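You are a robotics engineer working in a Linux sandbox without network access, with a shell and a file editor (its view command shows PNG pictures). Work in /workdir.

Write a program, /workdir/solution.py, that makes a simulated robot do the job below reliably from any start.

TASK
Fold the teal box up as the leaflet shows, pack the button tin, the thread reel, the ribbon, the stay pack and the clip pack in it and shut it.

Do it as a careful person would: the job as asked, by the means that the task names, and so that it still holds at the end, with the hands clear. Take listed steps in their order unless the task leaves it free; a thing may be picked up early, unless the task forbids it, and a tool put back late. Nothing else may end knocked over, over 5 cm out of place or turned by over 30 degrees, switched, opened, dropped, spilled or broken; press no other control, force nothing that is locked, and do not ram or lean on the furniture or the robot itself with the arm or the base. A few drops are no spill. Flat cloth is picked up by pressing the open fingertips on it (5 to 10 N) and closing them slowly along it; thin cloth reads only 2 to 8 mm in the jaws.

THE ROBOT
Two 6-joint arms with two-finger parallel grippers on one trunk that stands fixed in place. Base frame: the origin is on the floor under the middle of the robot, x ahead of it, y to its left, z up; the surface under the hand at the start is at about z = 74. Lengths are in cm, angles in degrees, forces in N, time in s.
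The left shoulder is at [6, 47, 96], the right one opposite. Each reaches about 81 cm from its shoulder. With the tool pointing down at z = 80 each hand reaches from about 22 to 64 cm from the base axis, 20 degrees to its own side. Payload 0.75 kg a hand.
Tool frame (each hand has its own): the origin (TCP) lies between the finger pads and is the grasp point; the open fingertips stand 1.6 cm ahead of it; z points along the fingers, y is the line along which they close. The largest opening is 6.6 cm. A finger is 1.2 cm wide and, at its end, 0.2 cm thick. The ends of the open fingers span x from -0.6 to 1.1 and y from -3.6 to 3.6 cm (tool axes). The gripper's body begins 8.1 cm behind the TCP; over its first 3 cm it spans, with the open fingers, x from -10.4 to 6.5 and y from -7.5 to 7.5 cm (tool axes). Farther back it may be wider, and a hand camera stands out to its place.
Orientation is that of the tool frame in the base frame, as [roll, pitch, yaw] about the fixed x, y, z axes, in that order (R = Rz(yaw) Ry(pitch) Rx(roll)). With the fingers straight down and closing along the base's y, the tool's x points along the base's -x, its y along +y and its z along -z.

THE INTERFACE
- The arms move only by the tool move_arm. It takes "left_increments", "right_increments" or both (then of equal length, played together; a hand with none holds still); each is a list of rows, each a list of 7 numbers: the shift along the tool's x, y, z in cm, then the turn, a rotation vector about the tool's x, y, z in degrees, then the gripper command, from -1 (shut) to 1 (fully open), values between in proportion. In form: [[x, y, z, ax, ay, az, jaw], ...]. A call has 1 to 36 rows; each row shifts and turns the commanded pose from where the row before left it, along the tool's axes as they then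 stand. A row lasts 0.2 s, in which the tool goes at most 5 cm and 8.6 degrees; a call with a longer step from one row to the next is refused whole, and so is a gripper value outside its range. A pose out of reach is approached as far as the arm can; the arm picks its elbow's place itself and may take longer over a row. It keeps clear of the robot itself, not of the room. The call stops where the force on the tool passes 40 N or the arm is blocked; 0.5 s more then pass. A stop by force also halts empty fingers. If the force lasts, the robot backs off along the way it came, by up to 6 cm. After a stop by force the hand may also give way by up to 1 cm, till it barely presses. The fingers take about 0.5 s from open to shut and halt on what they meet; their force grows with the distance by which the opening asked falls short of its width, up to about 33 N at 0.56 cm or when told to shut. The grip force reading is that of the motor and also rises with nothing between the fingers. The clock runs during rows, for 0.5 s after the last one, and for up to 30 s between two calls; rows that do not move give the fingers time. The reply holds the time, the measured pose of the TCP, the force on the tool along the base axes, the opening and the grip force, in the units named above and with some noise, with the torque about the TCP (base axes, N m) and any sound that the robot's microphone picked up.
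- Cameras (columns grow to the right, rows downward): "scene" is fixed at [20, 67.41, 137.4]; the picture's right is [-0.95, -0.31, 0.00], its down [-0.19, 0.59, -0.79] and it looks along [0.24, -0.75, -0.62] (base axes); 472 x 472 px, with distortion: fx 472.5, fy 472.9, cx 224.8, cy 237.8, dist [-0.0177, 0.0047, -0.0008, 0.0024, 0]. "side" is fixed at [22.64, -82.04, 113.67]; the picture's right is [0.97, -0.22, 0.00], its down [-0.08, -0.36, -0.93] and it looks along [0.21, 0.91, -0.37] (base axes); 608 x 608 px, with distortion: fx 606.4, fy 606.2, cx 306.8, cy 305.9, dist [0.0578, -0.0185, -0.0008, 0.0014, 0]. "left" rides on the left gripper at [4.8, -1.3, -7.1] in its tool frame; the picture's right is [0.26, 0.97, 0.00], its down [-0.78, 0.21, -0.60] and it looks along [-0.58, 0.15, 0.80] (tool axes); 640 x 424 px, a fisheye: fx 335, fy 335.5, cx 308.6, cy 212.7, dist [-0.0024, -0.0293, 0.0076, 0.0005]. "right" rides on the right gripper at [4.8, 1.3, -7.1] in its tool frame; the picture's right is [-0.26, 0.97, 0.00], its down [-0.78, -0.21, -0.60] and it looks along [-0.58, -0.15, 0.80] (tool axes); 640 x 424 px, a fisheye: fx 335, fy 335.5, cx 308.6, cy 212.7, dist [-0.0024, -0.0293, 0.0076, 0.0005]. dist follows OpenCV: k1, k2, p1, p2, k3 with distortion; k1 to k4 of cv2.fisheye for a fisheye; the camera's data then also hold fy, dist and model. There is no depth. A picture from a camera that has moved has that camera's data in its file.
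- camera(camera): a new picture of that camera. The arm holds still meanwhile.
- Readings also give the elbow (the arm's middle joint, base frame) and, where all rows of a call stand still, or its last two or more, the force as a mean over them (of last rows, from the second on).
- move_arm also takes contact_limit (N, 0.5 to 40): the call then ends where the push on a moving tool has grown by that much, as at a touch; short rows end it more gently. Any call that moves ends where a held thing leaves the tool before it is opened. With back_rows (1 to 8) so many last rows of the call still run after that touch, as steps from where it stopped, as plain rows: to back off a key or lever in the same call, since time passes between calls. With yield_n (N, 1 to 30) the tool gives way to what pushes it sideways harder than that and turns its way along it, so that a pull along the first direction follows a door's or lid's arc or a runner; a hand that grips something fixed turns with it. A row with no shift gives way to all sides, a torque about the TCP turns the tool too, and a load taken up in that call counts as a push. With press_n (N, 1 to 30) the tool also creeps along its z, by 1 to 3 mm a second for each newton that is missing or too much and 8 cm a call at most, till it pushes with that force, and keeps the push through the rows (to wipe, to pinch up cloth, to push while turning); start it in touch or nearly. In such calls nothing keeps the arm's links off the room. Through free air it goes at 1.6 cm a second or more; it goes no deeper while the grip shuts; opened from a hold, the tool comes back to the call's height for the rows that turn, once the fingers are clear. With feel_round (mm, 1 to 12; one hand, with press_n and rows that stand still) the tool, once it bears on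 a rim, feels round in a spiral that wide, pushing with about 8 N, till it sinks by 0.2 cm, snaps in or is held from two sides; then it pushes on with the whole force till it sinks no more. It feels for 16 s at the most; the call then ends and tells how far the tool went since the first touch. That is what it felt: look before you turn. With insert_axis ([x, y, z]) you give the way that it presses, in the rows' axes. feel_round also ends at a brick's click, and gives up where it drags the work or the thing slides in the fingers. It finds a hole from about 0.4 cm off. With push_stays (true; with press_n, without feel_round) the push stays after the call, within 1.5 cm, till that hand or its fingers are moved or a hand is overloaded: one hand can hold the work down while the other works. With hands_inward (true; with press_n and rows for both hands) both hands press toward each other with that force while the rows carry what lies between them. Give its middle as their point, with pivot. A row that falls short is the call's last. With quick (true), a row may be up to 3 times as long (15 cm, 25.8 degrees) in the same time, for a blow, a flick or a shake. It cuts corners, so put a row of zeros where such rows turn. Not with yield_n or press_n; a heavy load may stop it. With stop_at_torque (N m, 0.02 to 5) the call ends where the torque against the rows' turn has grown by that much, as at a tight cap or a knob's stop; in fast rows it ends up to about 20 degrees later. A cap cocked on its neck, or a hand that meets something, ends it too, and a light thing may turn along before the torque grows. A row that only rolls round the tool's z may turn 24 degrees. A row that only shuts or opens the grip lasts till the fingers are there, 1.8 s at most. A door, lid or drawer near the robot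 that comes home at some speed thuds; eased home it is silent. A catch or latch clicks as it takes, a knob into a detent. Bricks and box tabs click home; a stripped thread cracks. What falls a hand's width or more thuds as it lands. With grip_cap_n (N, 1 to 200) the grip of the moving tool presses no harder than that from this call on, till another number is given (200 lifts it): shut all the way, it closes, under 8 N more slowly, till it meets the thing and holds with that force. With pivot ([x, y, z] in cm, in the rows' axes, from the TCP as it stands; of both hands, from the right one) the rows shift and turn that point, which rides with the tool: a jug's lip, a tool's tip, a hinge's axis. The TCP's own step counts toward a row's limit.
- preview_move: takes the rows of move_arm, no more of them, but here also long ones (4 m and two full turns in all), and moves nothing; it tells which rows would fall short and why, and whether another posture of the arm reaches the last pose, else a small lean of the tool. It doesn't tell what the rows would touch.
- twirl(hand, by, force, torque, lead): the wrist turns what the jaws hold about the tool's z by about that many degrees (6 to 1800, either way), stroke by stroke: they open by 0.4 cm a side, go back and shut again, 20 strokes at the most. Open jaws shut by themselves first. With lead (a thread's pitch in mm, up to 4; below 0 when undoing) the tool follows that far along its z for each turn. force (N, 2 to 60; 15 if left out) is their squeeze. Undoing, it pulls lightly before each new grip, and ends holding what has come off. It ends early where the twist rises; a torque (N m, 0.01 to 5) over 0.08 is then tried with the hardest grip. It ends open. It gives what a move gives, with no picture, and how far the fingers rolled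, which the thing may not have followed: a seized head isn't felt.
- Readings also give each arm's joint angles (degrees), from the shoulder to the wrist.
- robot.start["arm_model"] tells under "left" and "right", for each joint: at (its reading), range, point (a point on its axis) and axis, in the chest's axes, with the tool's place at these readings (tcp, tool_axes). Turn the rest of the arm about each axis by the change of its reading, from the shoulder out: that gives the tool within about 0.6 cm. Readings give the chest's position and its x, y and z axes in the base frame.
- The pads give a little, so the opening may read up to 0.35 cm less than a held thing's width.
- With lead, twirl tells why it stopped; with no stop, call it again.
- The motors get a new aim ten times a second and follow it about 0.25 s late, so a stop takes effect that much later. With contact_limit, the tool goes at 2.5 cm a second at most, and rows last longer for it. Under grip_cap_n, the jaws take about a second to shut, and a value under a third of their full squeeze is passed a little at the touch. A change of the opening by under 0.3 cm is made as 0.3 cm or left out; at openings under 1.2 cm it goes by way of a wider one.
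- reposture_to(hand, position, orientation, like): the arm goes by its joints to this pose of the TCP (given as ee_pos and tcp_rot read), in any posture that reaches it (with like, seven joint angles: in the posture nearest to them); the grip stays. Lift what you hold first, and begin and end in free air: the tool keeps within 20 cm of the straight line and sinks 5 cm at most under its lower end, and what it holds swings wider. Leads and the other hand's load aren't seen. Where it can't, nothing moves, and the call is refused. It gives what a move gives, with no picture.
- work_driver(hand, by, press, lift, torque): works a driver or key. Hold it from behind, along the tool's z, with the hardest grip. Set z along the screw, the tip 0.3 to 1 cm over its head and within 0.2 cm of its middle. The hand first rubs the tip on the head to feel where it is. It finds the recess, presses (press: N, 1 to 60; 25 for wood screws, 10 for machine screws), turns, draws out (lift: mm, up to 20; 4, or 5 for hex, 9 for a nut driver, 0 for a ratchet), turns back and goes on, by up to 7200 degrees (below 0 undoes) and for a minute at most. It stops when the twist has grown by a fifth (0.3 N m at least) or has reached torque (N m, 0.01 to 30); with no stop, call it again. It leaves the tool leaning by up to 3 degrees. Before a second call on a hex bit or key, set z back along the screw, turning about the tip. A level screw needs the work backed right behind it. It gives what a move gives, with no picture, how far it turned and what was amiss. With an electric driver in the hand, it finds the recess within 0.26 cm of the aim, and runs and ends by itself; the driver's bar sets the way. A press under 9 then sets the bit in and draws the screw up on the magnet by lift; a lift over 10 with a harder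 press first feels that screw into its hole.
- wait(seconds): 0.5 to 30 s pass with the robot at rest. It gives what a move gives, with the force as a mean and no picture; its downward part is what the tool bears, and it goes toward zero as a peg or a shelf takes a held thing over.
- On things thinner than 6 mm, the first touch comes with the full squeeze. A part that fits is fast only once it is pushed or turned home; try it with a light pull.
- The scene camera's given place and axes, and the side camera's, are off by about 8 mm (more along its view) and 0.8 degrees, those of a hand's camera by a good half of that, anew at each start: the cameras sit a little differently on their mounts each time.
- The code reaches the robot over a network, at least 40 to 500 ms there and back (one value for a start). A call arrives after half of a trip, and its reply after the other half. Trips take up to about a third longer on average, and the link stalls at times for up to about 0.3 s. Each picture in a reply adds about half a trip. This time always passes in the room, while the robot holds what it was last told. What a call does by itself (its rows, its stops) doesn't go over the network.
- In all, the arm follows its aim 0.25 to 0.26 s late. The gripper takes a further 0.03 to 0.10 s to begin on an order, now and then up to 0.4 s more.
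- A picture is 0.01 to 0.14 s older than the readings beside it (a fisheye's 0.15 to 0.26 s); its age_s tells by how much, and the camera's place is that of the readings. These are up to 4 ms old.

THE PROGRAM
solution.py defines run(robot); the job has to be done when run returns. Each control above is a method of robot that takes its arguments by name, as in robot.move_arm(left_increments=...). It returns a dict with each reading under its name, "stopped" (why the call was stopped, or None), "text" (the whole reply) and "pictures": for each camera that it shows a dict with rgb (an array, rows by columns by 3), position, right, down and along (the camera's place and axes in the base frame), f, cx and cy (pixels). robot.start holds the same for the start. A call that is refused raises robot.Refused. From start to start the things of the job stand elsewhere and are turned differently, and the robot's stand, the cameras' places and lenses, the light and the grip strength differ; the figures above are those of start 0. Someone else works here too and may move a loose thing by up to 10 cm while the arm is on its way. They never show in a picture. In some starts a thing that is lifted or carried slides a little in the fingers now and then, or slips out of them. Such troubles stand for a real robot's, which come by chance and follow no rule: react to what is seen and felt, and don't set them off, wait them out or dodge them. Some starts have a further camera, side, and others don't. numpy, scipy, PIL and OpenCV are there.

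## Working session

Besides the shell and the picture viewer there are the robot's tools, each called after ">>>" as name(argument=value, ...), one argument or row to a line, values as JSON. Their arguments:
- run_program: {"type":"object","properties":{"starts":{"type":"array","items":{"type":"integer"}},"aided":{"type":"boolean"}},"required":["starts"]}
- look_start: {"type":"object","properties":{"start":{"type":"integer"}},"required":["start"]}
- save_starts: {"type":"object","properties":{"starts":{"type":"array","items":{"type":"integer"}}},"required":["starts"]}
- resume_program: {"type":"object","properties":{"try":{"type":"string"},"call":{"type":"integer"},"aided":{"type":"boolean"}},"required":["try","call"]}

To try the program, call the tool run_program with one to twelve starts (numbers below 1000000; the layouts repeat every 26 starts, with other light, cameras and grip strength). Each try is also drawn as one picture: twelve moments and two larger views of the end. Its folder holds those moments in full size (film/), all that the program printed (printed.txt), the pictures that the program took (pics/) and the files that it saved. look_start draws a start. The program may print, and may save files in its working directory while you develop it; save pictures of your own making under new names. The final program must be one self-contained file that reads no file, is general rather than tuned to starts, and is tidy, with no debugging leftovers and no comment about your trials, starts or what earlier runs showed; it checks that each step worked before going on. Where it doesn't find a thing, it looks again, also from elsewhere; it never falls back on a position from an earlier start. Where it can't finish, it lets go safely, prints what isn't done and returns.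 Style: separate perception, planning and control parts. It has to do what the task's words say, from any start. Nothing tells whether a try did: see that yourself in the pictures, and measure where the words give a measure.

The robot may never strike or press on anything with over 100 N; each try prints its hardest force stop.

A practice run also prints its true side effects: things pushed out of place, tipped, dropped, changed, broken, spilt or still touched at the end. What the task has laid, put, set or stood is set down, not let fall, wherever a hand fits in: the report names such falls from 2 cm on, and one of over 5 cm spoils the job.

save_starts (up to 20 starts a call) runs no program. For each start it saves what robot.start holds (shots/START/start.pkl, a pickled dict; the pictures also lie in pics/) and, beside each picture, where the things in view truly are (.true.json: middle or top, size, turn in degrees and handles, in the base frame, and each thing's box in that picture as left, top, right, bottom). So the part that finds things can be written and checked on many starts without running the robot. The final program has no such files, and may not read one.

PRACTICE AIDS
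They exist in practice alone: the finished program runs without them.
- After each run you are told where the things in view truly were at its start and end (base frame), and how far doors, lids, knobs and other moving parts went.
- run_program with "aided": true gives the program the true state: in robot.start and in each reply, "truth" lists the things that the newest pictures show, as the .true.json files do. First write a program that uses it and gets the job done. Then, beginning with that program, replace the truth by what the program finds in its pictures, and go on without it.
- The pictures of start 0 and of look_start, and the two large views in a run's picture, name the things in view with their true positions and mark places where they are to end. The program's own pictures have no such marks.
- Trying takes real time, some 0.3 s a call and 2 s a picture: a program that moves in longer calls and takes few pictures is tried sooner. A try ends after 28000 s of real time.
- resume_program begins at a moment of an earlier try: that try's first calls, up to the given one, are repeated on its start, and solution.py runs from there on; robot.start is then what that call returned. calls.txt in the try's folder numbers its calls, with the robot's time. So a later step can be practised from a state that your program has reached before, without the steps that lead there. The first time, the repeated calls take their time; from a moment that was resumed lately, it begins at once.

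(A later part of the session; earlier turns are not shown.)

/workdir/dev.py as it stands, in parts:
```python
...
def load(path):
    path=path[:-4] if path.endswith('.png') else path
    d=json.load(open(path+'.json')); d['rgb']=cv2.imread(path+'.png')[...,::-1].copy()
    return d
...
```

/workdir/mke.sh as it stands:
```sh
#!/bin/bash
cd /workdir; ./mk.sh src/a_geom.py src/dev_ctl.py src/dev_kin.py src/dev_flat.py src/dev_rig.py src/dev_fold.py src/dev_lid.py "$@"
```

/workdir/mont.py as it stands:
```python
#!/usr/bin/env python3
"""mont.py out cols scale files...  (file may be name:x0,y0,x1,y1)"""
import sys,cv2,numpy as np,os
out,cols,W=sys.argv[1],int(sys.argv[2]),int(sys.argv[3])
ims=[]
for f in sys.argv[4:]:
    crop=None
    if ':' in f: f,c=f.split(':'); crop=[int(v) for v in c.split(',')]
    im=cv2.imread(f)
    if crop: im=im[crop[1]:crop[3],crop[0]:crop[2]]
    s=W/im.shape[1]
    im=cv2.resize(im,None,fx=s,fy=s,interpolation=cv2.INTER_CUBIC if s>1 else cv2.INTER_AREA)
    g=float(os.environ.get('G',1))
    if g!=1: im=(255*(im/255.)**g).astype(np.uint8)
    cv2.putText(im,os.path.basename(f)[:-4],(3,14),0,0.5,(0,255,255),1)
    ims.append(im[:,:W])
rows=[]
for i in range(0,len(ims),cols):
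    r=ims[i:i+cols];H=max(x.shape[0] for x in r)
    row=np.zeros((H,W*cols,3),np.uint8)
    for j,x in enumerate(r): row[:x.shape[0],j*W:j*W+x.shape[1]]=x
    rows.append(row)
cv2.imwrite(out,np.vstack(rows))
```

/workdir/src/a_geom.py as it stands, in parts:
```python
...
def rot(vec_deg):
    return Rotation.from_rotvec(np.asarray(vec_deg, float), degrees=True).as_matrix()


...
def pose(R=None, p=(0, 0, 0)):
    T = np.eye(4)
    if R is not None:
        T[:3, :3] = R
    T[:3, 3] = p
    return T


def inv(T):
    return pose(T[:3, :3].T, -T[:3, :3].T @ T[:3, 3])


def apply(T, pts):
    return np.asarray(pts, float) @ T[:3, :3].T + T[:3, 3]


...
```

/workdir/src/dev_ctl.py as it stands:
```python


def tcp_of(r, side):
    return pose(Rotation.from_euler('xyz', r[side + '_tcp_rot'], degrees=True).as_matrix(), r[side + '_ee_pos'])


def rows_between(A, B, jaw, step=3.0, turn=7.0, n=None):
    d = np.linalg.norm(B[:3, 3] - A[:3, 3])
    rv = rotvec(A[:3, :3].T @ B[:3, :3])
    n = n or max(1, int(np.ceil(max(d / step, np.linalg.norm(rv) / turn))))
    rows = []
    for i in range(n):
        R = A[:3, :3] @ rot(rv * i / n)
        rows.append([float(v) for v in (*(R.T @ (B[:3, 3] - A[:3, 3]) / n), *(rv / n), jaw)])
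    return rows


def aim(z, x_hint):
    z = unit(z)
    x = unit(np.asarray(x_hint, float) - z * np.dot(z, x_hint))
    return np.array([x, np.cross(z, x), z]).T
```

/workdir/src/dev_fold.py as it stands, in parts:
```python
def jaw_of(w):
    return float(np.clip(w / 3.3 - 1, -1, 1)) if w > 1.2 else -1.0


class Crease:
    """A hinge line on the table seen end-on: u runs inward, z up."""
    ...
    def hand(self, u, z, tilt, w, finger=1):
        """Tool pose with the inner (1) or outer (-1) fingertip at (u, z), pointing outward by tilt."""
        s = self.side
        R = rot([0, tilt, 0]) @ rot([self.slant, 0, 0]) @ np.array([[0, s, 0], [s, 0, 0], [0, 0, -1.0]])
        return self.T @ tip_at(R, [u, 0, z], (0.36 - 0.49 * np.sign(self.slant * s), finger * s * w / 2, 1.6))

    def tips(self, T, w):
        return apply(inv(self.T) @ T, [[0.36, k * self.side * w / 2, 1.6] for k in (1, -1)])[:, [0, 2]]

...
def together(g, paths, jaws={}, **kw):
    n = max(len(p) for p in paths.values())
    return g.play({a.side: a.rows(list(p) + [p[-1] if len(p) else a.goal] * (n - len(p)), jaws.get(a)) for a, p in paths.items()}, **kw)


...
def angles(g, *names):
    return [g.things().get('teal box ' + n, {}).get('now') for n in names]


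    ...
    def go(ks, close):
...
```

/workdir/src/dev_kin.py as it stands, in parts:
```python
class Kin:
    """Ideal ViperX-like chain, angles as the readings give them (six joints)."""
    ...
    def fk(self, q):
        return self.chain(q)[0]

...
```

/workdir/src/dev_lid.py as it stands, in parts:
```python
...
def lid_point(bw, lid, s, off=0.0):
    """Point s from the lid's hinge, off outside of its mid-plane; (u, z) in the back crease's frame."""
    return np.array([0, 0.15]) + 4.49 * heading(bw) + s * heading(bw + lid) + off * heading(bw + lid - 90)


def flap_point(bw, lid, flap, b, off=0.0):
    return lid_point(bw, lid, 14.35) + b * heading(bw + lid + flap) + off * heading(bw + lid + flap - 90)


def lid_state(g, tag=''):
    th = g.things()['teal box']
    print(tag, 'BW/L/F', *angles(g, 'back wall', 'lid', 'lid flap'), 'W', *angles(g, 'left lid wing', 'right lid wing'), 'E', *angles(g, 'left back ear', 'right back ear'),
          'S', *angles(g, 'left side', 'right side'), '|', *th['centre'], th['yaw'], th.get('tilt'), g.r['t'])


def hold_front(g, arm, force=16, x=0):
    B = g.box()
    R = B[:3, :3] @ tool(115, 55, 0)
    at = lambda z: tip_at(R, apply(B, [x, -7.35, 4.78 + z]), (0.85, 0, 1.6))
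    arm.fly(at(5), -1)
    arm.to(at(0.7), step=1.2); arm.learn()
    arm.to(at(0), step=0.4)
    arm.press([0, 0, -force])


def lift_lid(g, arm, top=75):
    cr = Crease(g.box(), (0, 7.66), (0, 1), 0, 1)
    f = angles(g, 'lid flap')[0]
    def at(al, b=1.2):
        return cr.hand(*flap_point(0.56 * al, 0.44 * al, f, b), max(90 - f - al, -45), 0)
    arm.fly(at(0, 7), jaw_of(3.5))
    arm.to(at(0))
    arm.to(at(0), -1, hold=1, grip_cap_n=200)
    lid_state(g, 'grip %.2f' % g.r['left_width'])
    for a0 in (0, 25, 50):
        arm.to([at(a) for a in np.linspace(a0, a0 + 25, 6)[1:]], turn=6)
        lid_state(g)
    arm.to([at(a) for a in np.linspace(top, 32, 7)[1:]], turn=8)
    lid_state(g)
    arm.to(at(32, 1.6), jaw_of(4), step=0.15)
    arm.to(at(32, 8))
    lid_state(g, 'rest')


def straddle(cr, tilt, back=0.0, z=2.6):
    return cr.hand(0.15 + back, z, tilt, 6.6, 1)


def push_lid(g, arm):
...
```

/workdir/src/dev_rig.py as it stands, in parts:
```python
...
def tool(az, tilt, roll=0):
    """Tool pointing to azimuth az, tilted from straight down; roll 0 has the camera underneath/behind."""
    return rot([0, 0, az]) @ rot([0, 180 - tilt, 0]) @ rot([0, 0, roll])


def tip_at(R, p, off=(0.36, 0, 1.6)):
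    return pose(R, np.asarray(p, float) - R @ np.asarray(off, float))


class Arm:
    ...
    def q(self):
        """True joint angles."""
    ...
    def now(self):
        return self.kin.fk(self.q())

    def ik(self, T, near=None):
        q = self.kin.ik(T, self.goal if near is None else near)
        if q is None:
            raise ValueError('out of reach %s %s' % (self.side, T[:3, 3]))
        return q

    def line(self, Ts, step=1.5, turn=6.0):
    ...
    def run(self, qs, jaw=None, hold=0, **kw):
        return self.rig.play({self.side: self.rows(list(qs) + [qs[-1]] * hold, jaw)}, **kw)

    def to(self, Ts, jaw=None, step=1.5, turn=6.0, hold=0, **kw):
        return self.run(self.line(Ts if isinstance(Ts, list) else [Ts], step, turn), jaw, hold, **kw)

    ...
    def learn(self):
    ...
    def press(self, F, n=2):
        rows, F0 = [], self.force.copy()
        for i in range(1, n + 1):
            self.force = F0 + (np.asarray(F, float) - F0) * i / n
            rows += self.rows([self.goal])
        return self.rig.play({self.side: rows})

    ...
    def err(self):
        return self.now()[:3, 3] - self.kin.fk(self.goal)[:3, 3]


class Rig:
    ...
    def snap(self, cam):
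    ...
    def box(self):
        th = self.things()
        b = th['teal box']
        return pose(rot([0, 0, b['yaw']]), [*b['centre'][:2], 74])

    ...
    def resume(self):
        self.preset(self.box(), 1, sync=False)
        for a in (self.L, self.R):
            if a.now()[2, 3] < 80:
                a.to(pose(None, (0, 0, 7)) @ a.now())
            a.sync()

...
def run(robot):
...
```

>>> resume_program(
  try="050_start1",
  call=312,
  aided=true,
)

```text
start 1: the program ran to its end; ended at 734 s after 43 calls; force stops 0; side effects: trim box lid is still touched; picture: runs/053_start1/film.png
truly, at the start (base frame, cm): teal box middle [39.9, 4.3, 74.1], turned -2.0 degrees; button tin middle [37.5, -25.6, 75.9], turned -111.0 degrees; teal box inside top [39.9, 4.5, 74.3], turned -2.0 degrees; thread reel middle [34.4, -33.7, 76.3], turned -111.0 degrees; ribbon middle [45.5, -28.7, 75.7], turned -111.0 degrees; stay pack middle [42.6, -36.6, 75.8], turned -21.0 degrees; clip pack middle [52.6, -33.8, 75.9], turned -111.0 degrees; teal box left front ear middle [27.6, -5.4, 74.1], turned to -0.0 degrees (shut 90.0, open 0.0); teal box left side middle [28.0, 4.7, 74.1], turned to 0.0 degrees (shut 90.0, open 0.0); teal box front wall middle [39.5, -5.6, 74.1], turned to -0.0 degrees (shut 90.0, open 0.0); teal box wall top middle [39.4, -8.2, 74.1], turned to -0.0 degrees (shut 90.0, open 0.0); teal box inner wall middle [39.3, -10.7, 74.1], turned to 0.0 degrees (shut 90.0, open 0.0); teal box left back ear middle [28.3, 14.6, 74.1], turned to 0.0 degrees (shut 90.0, open 0.0); trim board middle [44.0, -32.6, 74.4], turned -111.0 degrees; teal box back wall middle [40.2, 14.2, 74.1], turned to -0.0 degrees (shut 90.0, open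 0.0); teal box right front ear middle [51.4, -6.3, 74.1], turned to -0.0 degrees (shut 90.0, open 0.0)
truly, at the end (base frame, cm): teal box middle [36.6, 7.4, 74.1], turned -20.0 degrees; button tin middle [37.5, -25.6, 75.9], turned -111.0 degrees; teal box inside top [36.7, 7.6, 74.3], turned -20.0 degrees; thread reel middle [34.4, -33.7, 76.3], turned -111.0 degrees; ribbon middle [45.5, -28.7, 75.7], turned -111.0 degrees; stay pack middle [42.6, -36.6, 75.8], turned -21.0 degrees; clip pack middle [52.6, -33.8, 75.9], turned -111.0 degrees; teal box lid middle [38.5, 12.4, 84.4], turned to 53.1 degrees (shut 90.0, open 0.0); teal box lid flap middle [36.5, 7.1, 90.0], turned to 69.4 degrees (shut 90.0, open 0.0); teal box wall top middle [34.1, 0.5, 78.7], turned to 82.8 degrees (shut 90.0, open 0.0); teal box back wall middle [39.6, 15.3, 76.3], turned to 69.8 degrees (shut 90.0, open 0.0); teal box right lid wing middle [46.5, 7.8, 83.7], turned to 93.2 degrees (shut 90.0, open 0.0); teal box inner wall middle [34.2, 0.9, 76.5], turned to 96.2 degrees (shut 90.0, open 0.0); teal box front wall middle [34.0, 0.2, 76.4], turned to 89.4 degrees (shut 90.0, open 0.0); teal box right back ear middle [45.9, 11.9, 76.4], turned to 87.8 degrees (shut 90.0, open 0.0); teal box left lid wing middle [29.3, 14.1, 83.7], turned to 90.3 degrees (shut 90.0, open 0.0)
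truly, parts that move: teal box left front ear turns from 90 (shut) to 0 (open) degrees: -0 at the start, -0 to -0 on the way, -0 at the end; teal box left side turns from 90 (shut) to 0 (open) degrees: 0 at the start, 0 to 89 on the way, 88.9 at the end; teal box front wall turns from 90 (shut) to 0 (open) degrees: -0 at the start, -0 to 90.6 on the way, 89.4 at the end; teal box wall top turns from 90 (shut) to 0 (open) degrees: -0 at the start, -0 to 82.8 on the way, 82.8 at the end; teal box inner wall turns from 90 (shut) to 0 (open) degrees: 0 at the start, 0 to 96.5 on the way, 96.2 at the end; teal box left back ear turns from 90 (shut) to 0 (open) degrees: 0 at the start, 0 to 90.1 on the way, 87.9 at the end; teal box back wall turns from 90 (shut) to 0 (open) degrees: -0 at the start, -0 to 90.6 on the way, 69.8 at the end; teal box right front ear turns from 90 (shut) to 0 (open) degrees: -0 at the start, -0 to -0 on the way, -0 at the end
 84.4 S 89.0 88.8 | 36.5 6.8 74.5 -18.0 2 672.1
 BW/L/F -0.0 14.5 70.5 W 91.3 94.1 E 83.9 84.4 S 89.0 88.8 | 36.5 6.8 74.4 -18.0 2 674.8
 BW/L/F -0.0 14.5 65.9 W 91.3 94.1 E 83.9 86.4 S 89.0 88.8 | 36.5 6.8 74.1 -18.0 0 677.4
 BW/L/F -0.0 2.3 69.8 W 91.3 94.1 E 83.9 85.3 S 89.0 88.8 | 36.5 6.8 74.1 -18.0 0 680.6
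rest BW/L/F -0.0 -0.2 67.4 W 91.3 94.1 E 83.9 85.3 S 89.0 88.8 | 36.5 6.8 74.1 -18.0 0 683.8
fresh BW/L/F -0.0 -0.2 67.4 W 91.3 94.1 E 83.9 85.3 S 89.0 88.8 | 36.5 6.8 74.1 -18.0 0 683.8
under BW/L/F -0.0 0.1 68.9 W 91.3 94.1 E 83.9 85.3 S 89.0 88.8 | 36.5 6.8 74.1 -18.0 0 691.0
 BW/L/F -0.0 5.4 67.5 W 91.3 94.1 E 83.9 85.3 S 88.9 88.8 | 36.5 6.8 74.2 -18.0 0 692.8
 BW/L/F 59.2 9.0 67.4 W 91.3 94.1 E 83.9 85.3 S 88.9 88.8 | 36.5 6.8 74.2 -18.0 0 694.5
 BW/L/F 79.8 8.8 67.4 W 91.3 94.1 E 88.7 88.7 S 88.9 88.8 | 36.5 6.8 74.3 -18.0 1 696.1
straddle BW/L/F 90.6 15.4 67.4 W 91.3 94.1 E 90.1 90.1 S 88.9 88.8 | 36.5 6.8 74.3 -18.0 1 697.9
68 BW/L/F 90.6 63.9 67.4 W 91.3 94.1 E 90.1 90.1 S 88.9 88.8 | 36.5 6.8 74.1 -18.0 0 701.8
off BW/L/F 90.5 61.5 71.0 W 91.3 94.1 E 90.0 90.0 S 88.9 88.8 | 36.4 6.4 74.1 -18.0 0 704.2
ready BW/L/F 90.5 55.1 78.7 W 91.3 94.1 E 90.0 90.0 S 88.9 88.8 | 36.2 5.8 74.1 -18.0 0 706.0
pushed BW/L/F 90.4 54.0 107.2 W 91.3 94.1 E 89.9 89.9 S 88.9 88.8 | 36.2 5.7 74.1 -18.0 0 708.5
in BW/L/F 90.5 66.9 109.7 W 91.3 94.1 E 90.0 90.0 S 88.9 88.8 | 36.2 5.7 74.1 -18.0 0 710.8
left BW/L/F 90.5 56.9 60.1 W 91.3 94.1 E 90.0 90.0 S 88.9 88.9 | 36.4 5.4 74.1 -18.0 0 713.7
z 6.5 -0.11 BW/L/F 83.3 68.1 121.8 W 90.4 93.4 E 89.0 89.0 S 88.9 88.9 | 36.9 5.8 74.1 -19.0 0 717.2
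z 5.5 -0.06 BW/L/F 84.1 71.0 118.0 W 90.4 93.3 E 89.1 89.1 S 88.9 88.9 | 36.9 6.5 74.1 -19.0 0 718.8
z 5.0 -0.18 BW/L/F 84.5 72.7 115.1 W 90.4 93.3 E 89.1 89.1 S 88.9 88.9 | 36.8 6.8 74.1 -20.0 0 719.9
z 4.8 -0.18 BW/L/F 84.7 73.3 114.0 W 90.4 93.3 E 89.1 89.1 S 88.9 88.9 | 36.7 6.9 74.1 -20.0 0 720.9
z 4.6 -0.09 BW/L/F 84.7 73.8 113.6 W 90.4 93.3 E 89.1 89.1 S 88.9 88.9 | 36.7 7.0 74.1 -20.0 0 721.8
z 4.4 -0.04 BW/L/F 84.8 74.4 112.8 W 90.4 93.2 E 89.1 89.1 S 88.9 88.9 | 36.8 7.1 74.1 -20.0 0 722.8
z 4.0 0.16 BW/L/F 84.9 75.0 112.3 W 90.4 93.2 E 89.1 89.1 S 88.9 88.9 | 36.8 7.2 74.1 -20.0 0 723.9
L off BW/L/F 84.7 74.0 110.9 W 90.3 93.2 E 89.1 89.1 S 88.9 88.9 | 36.7 7.4 74.1 -20.0 0 725.7
R off BW/L/F 69.8 53.1 69.4 W 90.3 93.2 E 87.9 87.8 S 88.9 88.9 | 36.6 7.4 74.1 -20.0 0 728.2
end BW/L/F 69.8 53.1 69.4 W 90.3 93.2 E 87.9 87.8 S 88.9 88.9 | 36.6 7.4 74.1 -20.0 0 734.0
```

```bash
cd /workdir; cat > t_x.py <<'E'
for f in 'a_geom dev_ctl dev_kin dev_flat dev_rig dev_fold dev_lid'.split(): exec(open('src/%s.py'%f).read())
np.set_printoptions(precision=2, suppress=True, linewidth=200)
k=Kin('left')
B=pose(rot([0,0,-18]),[36.5,6.8,74])
cr = Crease(B, (0, 7.66), (0, 1), 0, 1)
log=pickle.load(open('runs/051_start1/log.pkl','rb'))
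for e in log:
    if e[0]=='move' and e[1]=='left' and e[-1]>690: print(e[-1], cr.tips(k.fk(e[2]),6.6).ravel(), cr.tips(k.fk(e[3]),6.6).ravel(), e[3]-e[2])
for e in log:
    if e[0]=='pic': print({a:b for a,b in e[3].items() if a.startswith('left')})
E
python t_x.py;  G=0.6 ./mont.py v/a.png 2 600 runs/051_start1/pics/397_scene.png:100,130,350,380 runs/051_start1/pics/401_scene.png:100,130,350,380
```

```text
690.6 [19.93  2.08 17.46  8.2 ] [19.96  2.02 17.48  8.14] [ 0.07  0.27 -0.55 -0.09  0.12  0.11]
692.4 [14.02  5.67 11.54 11.79] [14.11  5.94 11.61 12.05] [-0.01 -0.29 -0.35  0.13 -0.14  0.44]
694.1 [ 7.87  6.26  5.4  12.38] [ 8.19  6.21  5.68 12.31] [-0.33 -0.07 -0.1  -0.18 -0.35  0.51]
695.7 [ 3.1   4.35  0.63 10.47] [ 3.45  4.21  0.97 10.33] [-0.45  0.25 -0.26 -0.16  0.    0.01]
697.5 [ 0.15  2.6  -2.32  8.72] [ 1.31  2.64 -1.17  8.75] [-1.57  0.03 -0.33 -0.23 -0.    0.29]
699.4 [ 0.15  2.6  -3.35  8.2 ] [ 1.25  2.68 -2.24  8.29] [-1.55 -0.07  0.01  0.19  0.    0.01]
700.7 [ 0.15  2.6  -4.09  7.66] [ 1.21  2.65 -3.01  7.73] [-1.52 -0.11  0.23  0.59 -0.22 -0.56]
701.9 [ 0.15  2.6  -4.6   7.18] [ 1.16  2.72 -3.58  7.31] [-1.42 -0.16  0.03  0.2  -0.12 -0.45]
{'left_ee_pos': [40.29, 15.31, 80.24], 'left_tcp_rot': [-112.2, -2.6, 164.6], 'left_ft_force': [-4.5, 7.3, 6.6], 'left_torque': [-0.3, 0.19, -0.3], 'left_width': 6.57, 'left_gripper_force': 0.1, 'left_joint angles': [19.4, 45.3, 0.0, 101.5, 79.7, 70.0, -51.6], 'left_elbow': [30.0, 38.49, 112.89], "left joints allow a turn about the tool's z of": [120.0, -220.0]}
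{'left_ee_pos': [39.76, 13.78, 80.12], 'left_tcp_rot': [-136.0, -1.5, 165.4], 'left_ft_force': [3.4, 2.8, -4.9], 'left_torque': [-0.26, 0.29, -0.22], 'left_width': 6.57, 'left_gripper_force': 0.0, 'left_joint angles': [27.9, 36.1, 0.0, 101.9, 60.9, 51.1, -30.4], 'left_elbow': [25.91, 36.5, 116.69], "left joints allow a turn about the tool's z of": [140.0, -200.0]}
```

View /workdir/v/a.png

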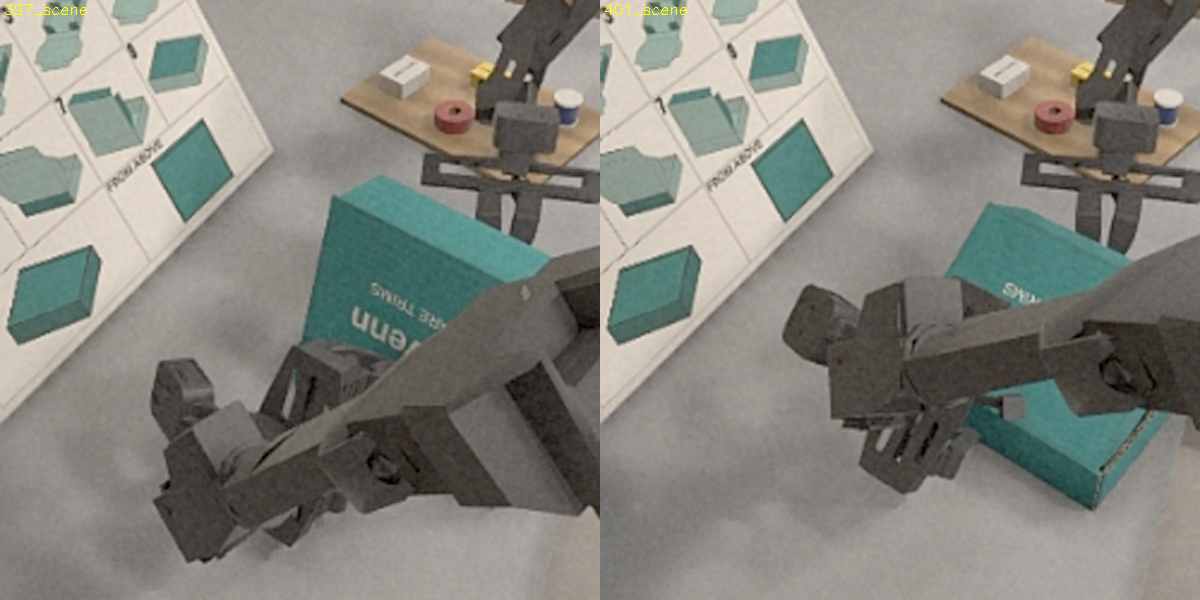

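```bash
cd /workdir
cat > exp/e23.py <<'E'

def work(g):
    L, R = g.L, g.R
    g.resume()
    hold_front(g, R)
    lift_lid(g, L)
    cr = push_lid(g, L)
    L.to(straddle(cr, 44), turn=3)
    lid_state(g, 44)
    tip = lambda: cr.tips(L.now(), g.r['left_width']).ravel()
    L.goal = L.q(); L.run([L.goal], hold=2)
    lid_state(g, 'slack %s' % tip())
    u, z = tip()[2:]
    L.to(cr.hand(u, z - 0.5, 40, 6.6, -1), step=0.2)
    lid_state(g, 'down %s' % tip())
    R.press([0, 0, 0]); R.goal = R.q()
    R.to(pose(None, (0, 0, 0.4)) @ R.now(), hold=2)
    lid_state(g, 'off')
    R.to(pose(None, cr.T[:3, :3] @ [-5, 0, 0.5]) @ R.now())
    lid_state(g, 'back %s' % tip())
    z -= 0.5
    for _ in range(3):
        l = angles(g, 'lid')[0]
        z -= (70 - l) * 0.075
        L.to(cr.hand(u, z, 36, 6.6, -1), step=0.2)
        lid_state(g, 'down %s' % tip())
    B = g.box()
    c2 = Crease(B, (0, 7.66), (0, 1), 0, 1)
    Rr = B[:3, :3] @ tool(115, 55, 0)
    at = lambda u, z: tip_at(Rr, apply(c2.T, [u, 0, z]), (-0.13, 0, 1.6))
    bw, l = angles(g, 'back wall', 'lid')
    on = lambda lid, f, b=1.6: at(*flap_point(bw, lid, f, b, 0.2))
    zf = flap_point(bw, l, 90, 1.6)[1]
    R.to([at(-19, zf), at(-16, zf)]); R.learn()
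    for f in (85, 100, 112):
        R.to(on(l, f), step=0.4)
        lid_state(g, 'pushed %s %s' % (tip(), R.err()))
    for l2 in (75, 80):
        z -= (l2 - l) * 0.075; l = l2
        together(g, {L: L.line([cr.hand(u, z, 36, 6.6, -1)], step=0.1), R: R.line([on(l, 112)], step=0.3)})
        lid_state(g, 'in %s %s' % (tip(), R.err()))
    g.snap('scene')
    R.to([at(-15.5, 6.3), at(-17, 10)], step=0.7)
    lid_state(g, 'left')
    Rr = B[:3, :3] @ tool(115, 35, 0)
    at = lambda u, z: tip_at(Rr, apply(c2.T, [u, 0, z]), (0.85, 0, 1.6))
    R.to([at(-17, 11), at(-13, 9.5), at(-13, 7.5)])
    for z in (6.0, 5.0, 4.6, 4.2):
        R.to(at(-13, z), step=0.3)
        lid_state(g, 'z %.1f %.2f' % (z, R.err()[2]))
    L.to(pose(None, B[:3, :3] @ [0, 3, 4]) @ L.now())
    lid_state(g, 'L off')
    R.to(at(-13, 10), step=0.7)
    lid_state(g, 'R off')
    g.r = g.robot.wait(seconds=5)
    lid_state(g, 'end')
E
sed -i 's/^        lid_state(g)$/        pass/; s/^    lid_state(g)$/    pass/' src/dev_lid.py; ./mke.sh exp/e23.py
```

```text
(no output)
```

>>> resume_program(
  try="050_start1",
  call=312,
  aided=true,
)

```text
start 1: the program ran to its end; ended at 741 s after 46 calls; force stops 0; side effects: trim box flap is still touched; picture: runs/054_start1/film.png
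truly, at the start (base frame, cm): teal box middle [39.9, 4.3, 74.1], turned -2.0 degrees; button tin middle [37.5, -25.6, 75.9], turned -111.0 degrees; teal box inside top [39.9, 4.5, 74.3], turned -2.0 degrees; thread reel middle [34.4, -33.7, 76.3], turned -111.0 degrees; ribbon middle [45.5, -28.7, 75.7], turned -111.0 degrees; stay pack middle [42.6, -36.6, 75.8], turned -21.0 degrees; clip pack middle [52.6, -33.8, 75.9], turned -111.0 degrees; teal box left front ear middle [27.6, -5.4, 74.1], turned to -0.0 degrees (shut 90.0, open 0.0); teal box left side middle [28.0, 4.7, 74.1], turned to 0.0 degrees (shut 90.0, open 0.0); teal box front wall middle [39.5, -5.6, 74.1], turned to -0.0 degrees (shut 90.0, open 0.0); teal box wall top middle [39.4, -8.2, 74.1], turned to -0.0 degrees (shut 90.0, open 0.0); teal box inner wall middle [39.3, -10.7, 74.1], turned to 0.0 degrees (shut 90.0, open 0.0); teal box left back ear middle [28.3, 14.6, 74.1], turned to 0.0 degrees (shut 90.0, open 0.0); trim board middle [44.0, -32.6, 74.4], turned -111.0 degrees; teal box back wall middle [40.2, 14.2, 74.1], turned to -0.0 degrees (shut 90.0, open 0.0); teal box right front ear middle [51.4, -6.3, 74.1], turned to -0.0 degrees (shut 90.0, open 0.0)
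truly, at the end (base frame, cm): teal box middle [36.7, 7.1, 74.1], turned -18.0 degrees; button tin middle [37.5, -25.6, 75.9], turned -111.0 degrees; thread reel middle [34.4, -33.7, 76.3], turned -111.0 degrees; ribbon middle [45.5, -28.7, 75.7], turned -111.0 degrees; stay pack middle [42.6, -36.6, 75.8], turned -21.0 degrees; clip pack middle [52.6, -33.8, 75.9], turned -111.0 degrees; teal box lid flap middle [34.4, 0.4, 83.8], turned to 19.1 degrees (shut 90.0, open 0.0); teal box back wall middle [39.1, 14.6, 76.4], turned to 84.8 degrees (shut 90.0, open 0.0); teal box wall top middle [34.4, 0.1, 78.7], turned to 82.6 degrees (shut 90.0, open 0.0); teal box lid middle [37.1, 8.4, 81.2], turned to 74.3 degrees (shut 90.0, open 0.0); teal box inner wall middle [34.5, 0.5, 76.5], turned to 96.4 degrees (shut 90.0, open 0.0); teal box right back ear middle [45.8, 11.9, 76.4], turned to 89.1 degrees (shut 90.0, open 0.0); teal box front wall middle [34.3, -0.2, 76.4], turned to 89.4 degrees (shut 90.0, open 0.0); teal box left back ear middle [32.2, 16.4, 76.4], turned to 89.1 degrees (shut 90.0, open 0.0); teal box left lid wing middle [28.1, 10.5, 79.7], turned to 90.5 degrees (shut 90.0, open 0.0); teal box right lid wing middle [45.5, 4.8, 79.7], turned to 93.3 degrees (shut 90.0, open 0.0)
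truly, parts that move: teal box left front ear turns from 90 (shut) to 0 (open) degrees: -0 at the start, -0 to -0 on the way, -0 at the end; teal box left side turns from 90 (shut) to 0 (open) degrees: 0 at the start, 0 to 89 on the way, 89 at the end; teal box front wall turns from 90 (shut) to 0 (open) degrees: -0 at the start, -0 to 90.6 on the way, 89.4 at the end; teal box wall top turns from 90 (shut) to 0 (open) degrees: -0 at the start, -0 to 82.6 on the way, 82.6 at the end; teal box inner wall turns from 90 (shut) to 0 (open) degrees: 0 at the start, 0 to 96.5 on the way, 96.4 at the end; teal box left back ear turns from 90 (shut) to 0 (open) degrees: 0 at the start, 0 to 90.1 on the way, 89.1 at the end; teal box back wall turns from 90 (shut) to 0 (open) degrees: -0 at the start, -0 to 90.6 on the way, 84.8 at the end; teal box right front ear turns from 90 (shut) to 0 (open) degrees: -0 at the start, -0 to -0 on the way, -0 at the end
5.3 S 89.0 88.9 | 36.5 6.8 74.2 -18.0 0 690.6
straddle BW/L/F 90.6 15.0 68.6 W 91.3 94.1 E 90.1 90.1 S 89.0 88.9 | 36.5 6.8 74.3 -18.0 1 697.6
44 BW/L/F 90.6 54.6 67.4 W 91.3 94.1 E 90.1 90.1 S 89.0 88.9 | 36.5 6.7 74.2 -18.0 0 699.9
slack [ 1.09  2.82 -3.65  7.41] BW/L/F 90.6 53.6 67.4 W 91.3 94.1 E 90.1 90.1 S 89.0 88.9 | 36.5 6.7 74.1 -18.0 0 701.3
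down [ 1.69  3.01 -3.34  7.27] BW/L/F 90.5 52.5 67.4 W 91.3 94.1 E 90.0 90.0 S 89.0 88.9 | 36.5 6.7 74.1 -18.0 0 702.8
off BW/L/F 90.6 52.8 67.4 W 91.3 94.1 E 90.0 90.0 S 89.0 88.9 | 36.5 6.8 74.1 -18.0 0 705.4
back [ 1.7   2.97 -3.36  7.21] BW/L/F 90.5 52.6 67.4 W 91.3 94.1 E 90.0 90.0 S 89.0 88.9 | 36.4 6.7 74.1 -18.0 0 706.9
down [ 1.37  2.04 -3.94  5.95] BW/L/F 90.5 72.4 67.4 W 91.3 94.1 E 90.0 90.0 S 89.0 88.9 | 36.4 6.7 74.1 -18.0 0 708.8
down [ 1.42  2.08 -3.91  5.97] BW/L/F 90.5 72.1 67.4 W 91.3 94.1 E 89.9 89.9 S 89.0 88.9 | 36.4 6.7 74.1 -18.0 0 709.8
down [ 1.54  2.33 -3.81  6.2 ] BW/L/F 90.5 68.1 67.4 W 91.3 94.1 E 89.9 89.9 S 89.0 88.9 | 36.3 6.7 74.1 -18.0 0 710.7
pushed [ 1.56  2.39 -3.79  6.26] [-0.01 -0.22 -0.08] BW/L/F 90.2 67.6 79.2 W 91.3 94.1 E 89.7 89.7 S 89.0 88.9 | 36.4 6.7 74.1 -18.0 0 714.1
pushed [ 1.68  2.38 -3.66  6.25] [ 0.05 -0.21 -0.12] BW/L/F 89.0 69.1 88.1 W 91.3 94.1 E 89.5 89.5 S 89.0 88.9 | 36.4 6.7 74.1 -18.0 0 715.2
pushed [ 1.69  2.4  -3.63  6.25] [ 0.12 -0.17 -0.01] BW/L/F 88.2 71.4 88.2 W 91.3 94.1 E 89.4 89.4 S 89.0 88.9 | 36.5 6.9 74.1 -18.0 0 716.2
in [ 1.67  1.96 -3.64  5.88] [0.21 0.22 0.59] BW/L/F 85.8 79.8 77.4 W 91.3 94.1 E 89.2 89.2 S 89.0 88.9 | 36.6 7.1 74.1 -18.0 0 718.2
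in [ 1.73  1.92 -3.57  5.86] [0.34 0.37 1.75] BW/L/F 85.6 80.1 77.0 W 91.3 93.9 E 89.2 89.2 S 89.0 88.9 | 36.6 7.2 74.1 -18.0 0 720.0
left BW/L/F 88.6 82.5 61.9 W 91.3 93.7 E 89.4 89.4 S 89.0 88.9 | 36.7 7.2 74.1 -18.0 0 722.9
z 6.0 0.32 BW/L/F 88.5 85.6 47.8 W 91.3 93.7 E 89.4 89.4 S 89.0 88.9 | 36.7 7.3 74.1 -18.0 0 727.4
z 5.0 0.67 BW/L/F 86.9 90.0 23.8 W 91.3 93.6 E 89.3 89.3 S 89.0 88.9 | 36.7 7.3 74.1 -18.0 0 728.9
z 4.6 0.77 BW/L/F 87.0 91.1 10.0 W 91.3 93.4 E 89.3 89.3 S 89.0 88.9 | 36.8 7.4 74.1 -18.0 0 730.1
z 4.2 1.11 BW/L/F 87.0 91.4 3.9 W 91.3 93.4 E 89.3 89.3 S 89.0 88.9 | 36.8 7.5 74.1 -18.0 0 731.2
L off BW/L/F 87.0 91.8 -8.2 W 90.5 93.3 E 89.3 89.3 S 89.0 88.9 | 36.8 7.5 74.1 -18.0 0 732.8
R off BW/L/F 84.8 74.4 19.0 W 90.5 93.3 E 89.1 89.1 S 89.0 88.9 | 36.7 7.1 74.1 -18.0 0 735.3
end BW/L/F 84.8 74.3 19.1 W 90.5 93.3 E 89.1 89.1 S 89.0 88.9 | 36.7 7.1 74.1 -18.0 0 741.1
```

```bash
cd /workdir; cat > exp/e24.py <<'E'

def work(g):
    L, R = g.L, g.R
    g.resume()
    hold_front(g, R)
    lift_lid(g, L)
    cr = push_lid(g, L)
    L.to(straddle(cr, 44), turn=3)
    tip = lambda: cr.tips(L.now(), g.r['left_width']).ravel()
    L.goal = L.q(); L.run([L.goal], hold=2)
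    lid_state(g, 'slack %s' % tip())
    R.press([0, 0, 0]); R.goal = R.q()
    R.to(pose(None, (0, 0, 0.4)) @ R.now(), hold=2)
    R.to(pose(None, cr.T[:3, :3] @ [-5, 0, 0.5]) @ R.now())
    lid_state(g, 'back %s' % tip())
    def over(lid, s=4.2):
        a = lid_point(90, lid, s, 0.2)
        d = a - [0.25, 2.8]
        return L.ik(cr.hand(*a, np.degrees(np.arctan2(d[1], -d[0])), np.linalg.norm(d), -1)), np.linalg.norm(d)
    def lower(ls, ss):
        path = [over(l, s) for l, s in zip(ls, ss)]
        return [q for q, w in path], [jaw_of(w) for q, w in path]
    L.run(*lower(np.linspace(57, 73, 8), np.linspace(4.9, 4.2, 8)))
    lid_state(g, 'down %s' % tip())
    B = g.box()
    c2 = Crease(B, (0, 0), (0, 1), 0, 1)
    Rr = B[:3, :3] @ tool(105, 60, 90)
    at = lambda u, z: tip_at(Rr, apply(c2.T, [u, 0, z]))
    rt = lambda: apply(inv(c2.T) @ R.now(), [0.36, 0, 1.6])
    R.to([at(-12, 6.8), at(-9.5, 6.8)]); R.learn()
    lid_state(g, 'ready %s' % rt())
    for u, z in ((-7.2, 6.6), (-6.4, 6.4), (-5.8, 6.3)):
        R.to(at(u, z), step=0.3)
        lid_state(g, 'pushed %s %s' % (tip(), rt()))
    qs, js = lower(np.linspace(73, 80, 5)[1:], [4.2] * 4)
    together(g, {L: qs, R: R.line([at(-5.8, 5.15)], step=0.3)}, {L: js})
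    lid_state(g, 'in %s %s' % (tip(), rt()))
    g.snap('scene')
    R.to([at(-8.5, 5.6), at(-10, 9)], step=0.7)
    lid_state(g, 'left')
    Rr = B[:3, :3] @ tool(115, 35, 0)
    at = lambda u, z: tip_at(Rr, apply(c2.T, [u, 0, z]), (0.85, 0, 1.6))
    R.to([at(-9, 11), at(-5.3, 9.5), at(-5.3, 7.5)])
    for z in (6.0, 5.0, 4.6, 4.2):
        R.to(at(-5.3, z), step=0.3)
        lid_state(g, 'z %.1f %.2f' % (z, R.err()[2]))
    L.to(pose(None, B[:3, :3] @ [0, 3, 4]) @ L.now())
    lid_state(g, 'L off')
    R.to(at(-5.3, 12), step=0.7)
    lid_state(g, 'R off')
    g.r = g.robot.wait(seconds=10)
    lid_state(g, 'end')
E
./mke.sh exp/e24.py
cat > t_x.py <<'E'
for f in 'a_geom dev_ctl dev_kin dev_flat dev_rig dev_fold dev_lid'.split(): exec(open('src/%s.py'%f).read())
np.set_printoptions(precision=0, suppress=True, linewidth=200)
B=pose(rot([0,0,-18]),[36.5,6.7,74])
for a in ((115,55,0),(105,60,90),(105,60,-90),(115,35,0)): print(Kin('right').ik(tip_at(B[:3, :3] @ tool(*a), apply(B, [0, -7.35, 4.78]))))
E
python t_x.py
```

```text
[  44.   40.  102.   93.   41. -132.]
[ 45.  40. 109. 117.  40. -58.]
[ 46.  39. 110. 119.  40. 121.]
[ 49.  37.  93.  49.  34. -85.]
```

>>> resume_program(
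  try="050_start1",
  call=312,
  aided=true,
)

```text
start 1: the program ran to its end; ended at 749 s after 42 calls; force stops 0; side effects: trim box lid is still touched; picture: runs/055_start1/film.png
truly, at the start (base frame, cm): teal box middle [39.9, 4.3, 74.1], turned -2.0 degrees; button tin middle [37.5, -25.6, 75.9], turned -111.0 degrees; teal box inside top [39.9, 4.5, 74.3], turned -2.0 degrees; thread reel middle [34.4, -33.7, 76.3], turned -111.0 degrees; ribbon middle [45.5, -28.7, 75.7], turned -111.0 degrees; stay pack middle [42.6, -36.6, 75.8], turned -21.0 degrees; clip pack middle [52.6, -33.8, 75.9], turned -111.0 degrees; teal box left front ear middle [27.6, -5.4, 74.1], turned to -0.0 degrees (shut 90.0, open 0.0); teal box left side middle [28.0, 4.7, 74.1], turned to 0.0 degrees (shut 90.0, open 0.0); teal box front wall middle [39.5, -5.6, 74.1], turned to -0.0 degrees (shut 90.0, open 0.0); teal box wall top middle [39.4, -8.2, 74.1], turned to -0.0 degrees (shut 90.0, open 0.0); teal box inner wall middle [39.3, -10.7, 74.1], turned to 0.0 degrees (shut 90.0, open 0.0); teal box left back ear middle [28.3, 14.6, 74.1], turned to 0.0 degrees (shut 90.0, open 0.0); trim board middle [44.0, -32.6, 74.4], turned -111.0 degrees; teal box back wall middle [40.2, 14.2, 74.1], turned to -0.0 degrees (shut 90.0, open 0.0); teal box right front ear middle [51.4, -6.3, 74.1], turned to -0.0 degrees (shut 90.0, open 0.0)
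truly, at the end (base frame, cm): teal box middle [36.5, 7.0, 74.1], turned -19.0 degrees; button tin middle [37.5, -25.6, 75.9], turned -111.0 degrees; teal box inside top [36.6, 7.2, 74.3], turned -19.0 degrees; thread reel middle [34.4, -33.7, 76.3], turned -111.0 degrees; ribbon middle [45.5, -28.7, 75.7], turned -111.0 degrees; stay pack middle [42.6, -36.6, 75.8], turned -21.0 degrees; clip pack middle [52.6, -33.8, 75.9], turned -111.0 degrees; teal box lid middle [38.6, 13.1, 84.7], turned to 51.3 degrees (shut 90.0, open 0.0); teal box back wall middle [39.3, 15.2, 76.2], turned to 64.7 degrees (shut 90.0, open 0.0); teal box wall top middle [34.1, 0.1, 78.7], turned to 82.6 degrees (shut 90.0, open 0.0); teal box lid flap middle [37.0, 8.5, 91.0], turned to 67.8 degrees (shut 90.0, open 0.0); teal box right lid wing middle [46.7, 8.6, 84.2], turned to 93.9 degrees (shut 90.0, open 0.0); teal box right back ear middle [45.7, 11.7, 76.4], turned to 87.4 degrees (shut 90.0, open 0.0); teal box left lid wing middle [29.4, 14.6, 84.2], turned to 91.0 degrees (shut 90.0, open 0.0); teal box inner wall middle [34.2, 0.5, 76.5], turned to 96.4 degrees (shut 90.0, open 0.0); teal box left back ear middle [32.2, 16.4, 76.4], turned to 87.4 degrees (shut 90.0, open 0.0)
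truly, parts that move: teal box left front ear turns from 90 (shut) to 0 (open) degrees: -0 at the start, -0 to -0 on the way, -0 at the end; teal box left side turns from 90 (shut) to 0 (open) degrees: 0 at the start, 0 to 89 on the way, 88.9 at the end; teal box front wall turns from 90 (shut) to 0 (open) degrees: -0 at the start, -0 to 90.6 on the way, 89.4 at the end; teal box wall top turns from 90 (shut) to 0 (open) degrees: -0 at the start, -0 to 82.6 on the way, 82.6 at the end; teal box inner wall turns from 90 (shut) to 0 (open) degrees: 0 at the start, 0 to 96.5 on the way, 96.4 at the end; teal box left back ear turns from 90 (shut) to 0 (open) degrees: 0 at the start, 0 to 90.1 on the way, 87.4 at the end; teal box back wall turns from 90 (shut) to 0 (open) degrees: -0 at the start, -0 to 90.6 on the way, 64.7 at the end; teal box right front ear turns from 90 (shut) to 0 (open) degrees: -0 at the start, -0 to -0 on the way, -0 at the end
grip 0.20 BW/L/F -0.0 0.0 66.3 W 91.3 94.1 E 83.9 84.4 S 89.0 88.8 | 36.5 6.7 74.2 -18.0 0 669.2
rest BW/L/F -0.0 -0.4 67.4 W 91.3 94.1 E 83.9 85.3 S 89.0 88.8 | 36.5 6.8 74.2 -18.0 0 683.6
under BW/L/F -0.0 0.1 69.1 W 91.3 94.1 E 83.9 85.3 S 89.0 88.8 | 36.5 6.8 74.2 -18.0 0 690.5
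straddle BW/L/F 90.6 15.2 69.1 W 91.3 94.1 E 90.1 90.1 S 89.0 88.9 | 36.5 6.8 74.3 -18.0 1 697.4
slack [ 1.14  2.93 -3.63  7.49] BW/L/F 90.6 52.7 67.4 W 91.3 94.1 E 90.1 90.1 S 89.0 88.9 | 36.5 6.8 74.1 -18.0 0 701.1
back [ 1.19  3.15 -3.57  7.72] BW/L/F 90.5 49.2 67.4 W 91.3 94.1 E 90.0 90.0 S 89.0 88.9 | 36.6 6.6 74.1 -18.0 0 705.2
down [ 0.06  3.45 -4.08  6.67] BW/L/F 90.5 54.7 67.4 W 91.3 94.1 E 90.0 90.0 S 89.0 88.9 | 35.8 5.5 74.1 -17.0 0 708.1
ready [-9.8   0.04  6.67] BW/L/F 90.5 54.7 67.4 W 91.3 94.1 E 90.0 90.0 S 89.0 88.9 | 35.8 5.5 74.1 -17.0 0 712.4
pushed [ 0.06  3.45 -4.08  6.67] [-7.18 -0.09  6.54] BW/L/F 90.5 54.7 67.4 W 91.3 94.1 E 90.0 90.0 S 89.0 88.9 | 35.8 5.5 74.1 -17.0 0 714.8
pushed [ 0.06  3.45 -4.08  6.67] [-6.42 -0.07  6.36] BW/L/F 90.5 54.7 67.4 W 91.3 94.1 E 90.0 90.0 S 89.0 88.9 | 35.8 5.5 74.1 -17.0 0 716.1
pushed [ 0.06  3.45 -4.07  6.67] [-5.82 -0.02  6.25] BW/L/F 90.5 54.7 67.4 W 91.3 94.1 E 90.0 90.0 S 89.0 88.9 | 35.8 5.5 74.1 -17.0 0 717.5
in [ 0.17  3.42 -4.24  6.26] [-5.76  0.01  5.23] BW/L/F 90.5 62.2 67.6 W 91.3 94.1 E 90.0 90.0 S 89.0 88.9 | 35.9 5.5 74.1 -17.0 0 719.0
left BW/L/F 90.5 62.3 67.7 W 91.3 94.1 E 90.0 90.0 S 89.0 88.9 | 35.9 5.5 74.1 -17.0 0 722.1
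z 6.0 0.85 BW/L/F 85.6 79.6 79.9 W 91.3 94.0 E 89.2 89.2 S 89.0 88.9 | 36.7 7.3 74.1 -19.0 0 729.2
z 5.0 0.01 BW/L/F 85.6 78.2 91.7 W 91.3 93.9 E 89.2 89.2 S 89.0 88.9 | 36.7 7.4 74.2 -19.0 0 730.8
z 4.6 0.37 BW/L/F 85.5 77.9 96.5 W 91.3 93.9 E 89.2 89.2 S 89.0 88.9 | 36.6 7.3 74.2 -19.0 0 731.9
z 4.2 0.76 BW/L/F 85.6 77.7 99.1 W 91.3 93.9 E 89.2 89.2 S 89.0 88.9 | 36.6 7.3 74.2 -19.0 0 733.1
L off BW/L/F 84.9 75.2 95.9 W 91.0 93.9 E 89.1 89.1 S 89.0 88.9 | 36.6 7.3 74.1 -19.0 0 734.8
R off BW/L/F 64.7 51.3 67.8 W 91.0 93.9 E 87.4 87.4 S 89.0 88.9 | 36.5 7.1 74.1 -19.0 0 738.0
end BW/L/F 64.7 51.3 67.8 W 91.0 93.9 E 87.4 87.4 S 89.0 88.9 | 36.5 7.0 74.1 -19.0 0 748.7
```

```bash
cd /workdir
python - <<'E'
s=open('src/dev_lid.py').read()
s=s.replace("R = B[:3, :3] @ tool(115, 55, 0)\n    at = lambda z: tip_at(R, apply(B, [x, -7.35, 4.78 + z]), (0.85, 0, 1.6))","R = B[:3, :3] @ tool(102, 58, 90)\n    at = lambda z: tip_at(R, apply(B, [x, -7.25, 4.98 + z]))")
open('src/dev_lid.py','w').write(s)
s=open('exp/e24.py').read()
a=s.index("    L.to(straddle(cr, 44)"); b=s.index("    g.snap('scene')")
s=s[:a]+'''    tip = lambda: cr.tips(L.now(), g.r['left_width']).ravel()
    def servo(T, n=2):
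        L.to(T, step=0.3, turn=3)
        for _ in range(n):
            L.bias += np.clip(L.q() - L.goal, -2, 2) * 0.8
            L.run([L.goal], hold=1)
    servo(straddle(cr, 36, 0.5), 1)
    lid_state(g, 'servo %s %s' % (tip(), L.bias))
    L.bias[0] = 0; L.run([L.goal] * 2, hold=1)
    lid_state(g, 'slack %s' % tip())
    R.press([0, 0, 0]); R.goal = R.q()
    R.to(pose(None, (0, 0, 0.4)) @ R.now(), hold=2)
    R.to(pose(None, cr.T[:3, :3] @ [-3.5, 0, 0.2]) @ R.now())
    lid_state(g, 'back %s' % tip())
    servo(straddle(cr, 34, 0.3, 2.3), 1)
    lid_state(g, 'down %s' % tip())
    B = g.box()
    c2 = Crease(B, (0, 0), (0, 1), 0, 1)
    Rr = B[:3, :3] @ tool(102, 58, 90)
    at = lambda u, z: tip_at(Rr, apply(c2.T, [u, 0, z]))
    rt = lambda: apply(inv(c2.T) @ R.now(), [0.36, 0, 1.6])
    R.to([at(-10.5, 7.0), at(-9.5, 7.0)]); R.learn()
    lid_state(g, 'ready %s' % rt())
    for u, z in ((-7.2, 6.8), (-6.4, 6.5), (-5.7, 6.3)):
        R.to(at(u, z), step=0.3)
        lid_state(g, 'pushed %s %s' % (tip(), rt()))
    together(g, {L: L.line([straddle(cr, 30, 0.3, 2.0)], step=0.15), R: R.line([at(-5.7, 5.2)], step=0.25)})
    lid_state(g, 'in %s %s' % (tip(), rt()))
'''+s[b:]
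open('exp/e25.py','w').write(s)
E
./mke.sh exp/e25.py
```

```text
(no output)
```

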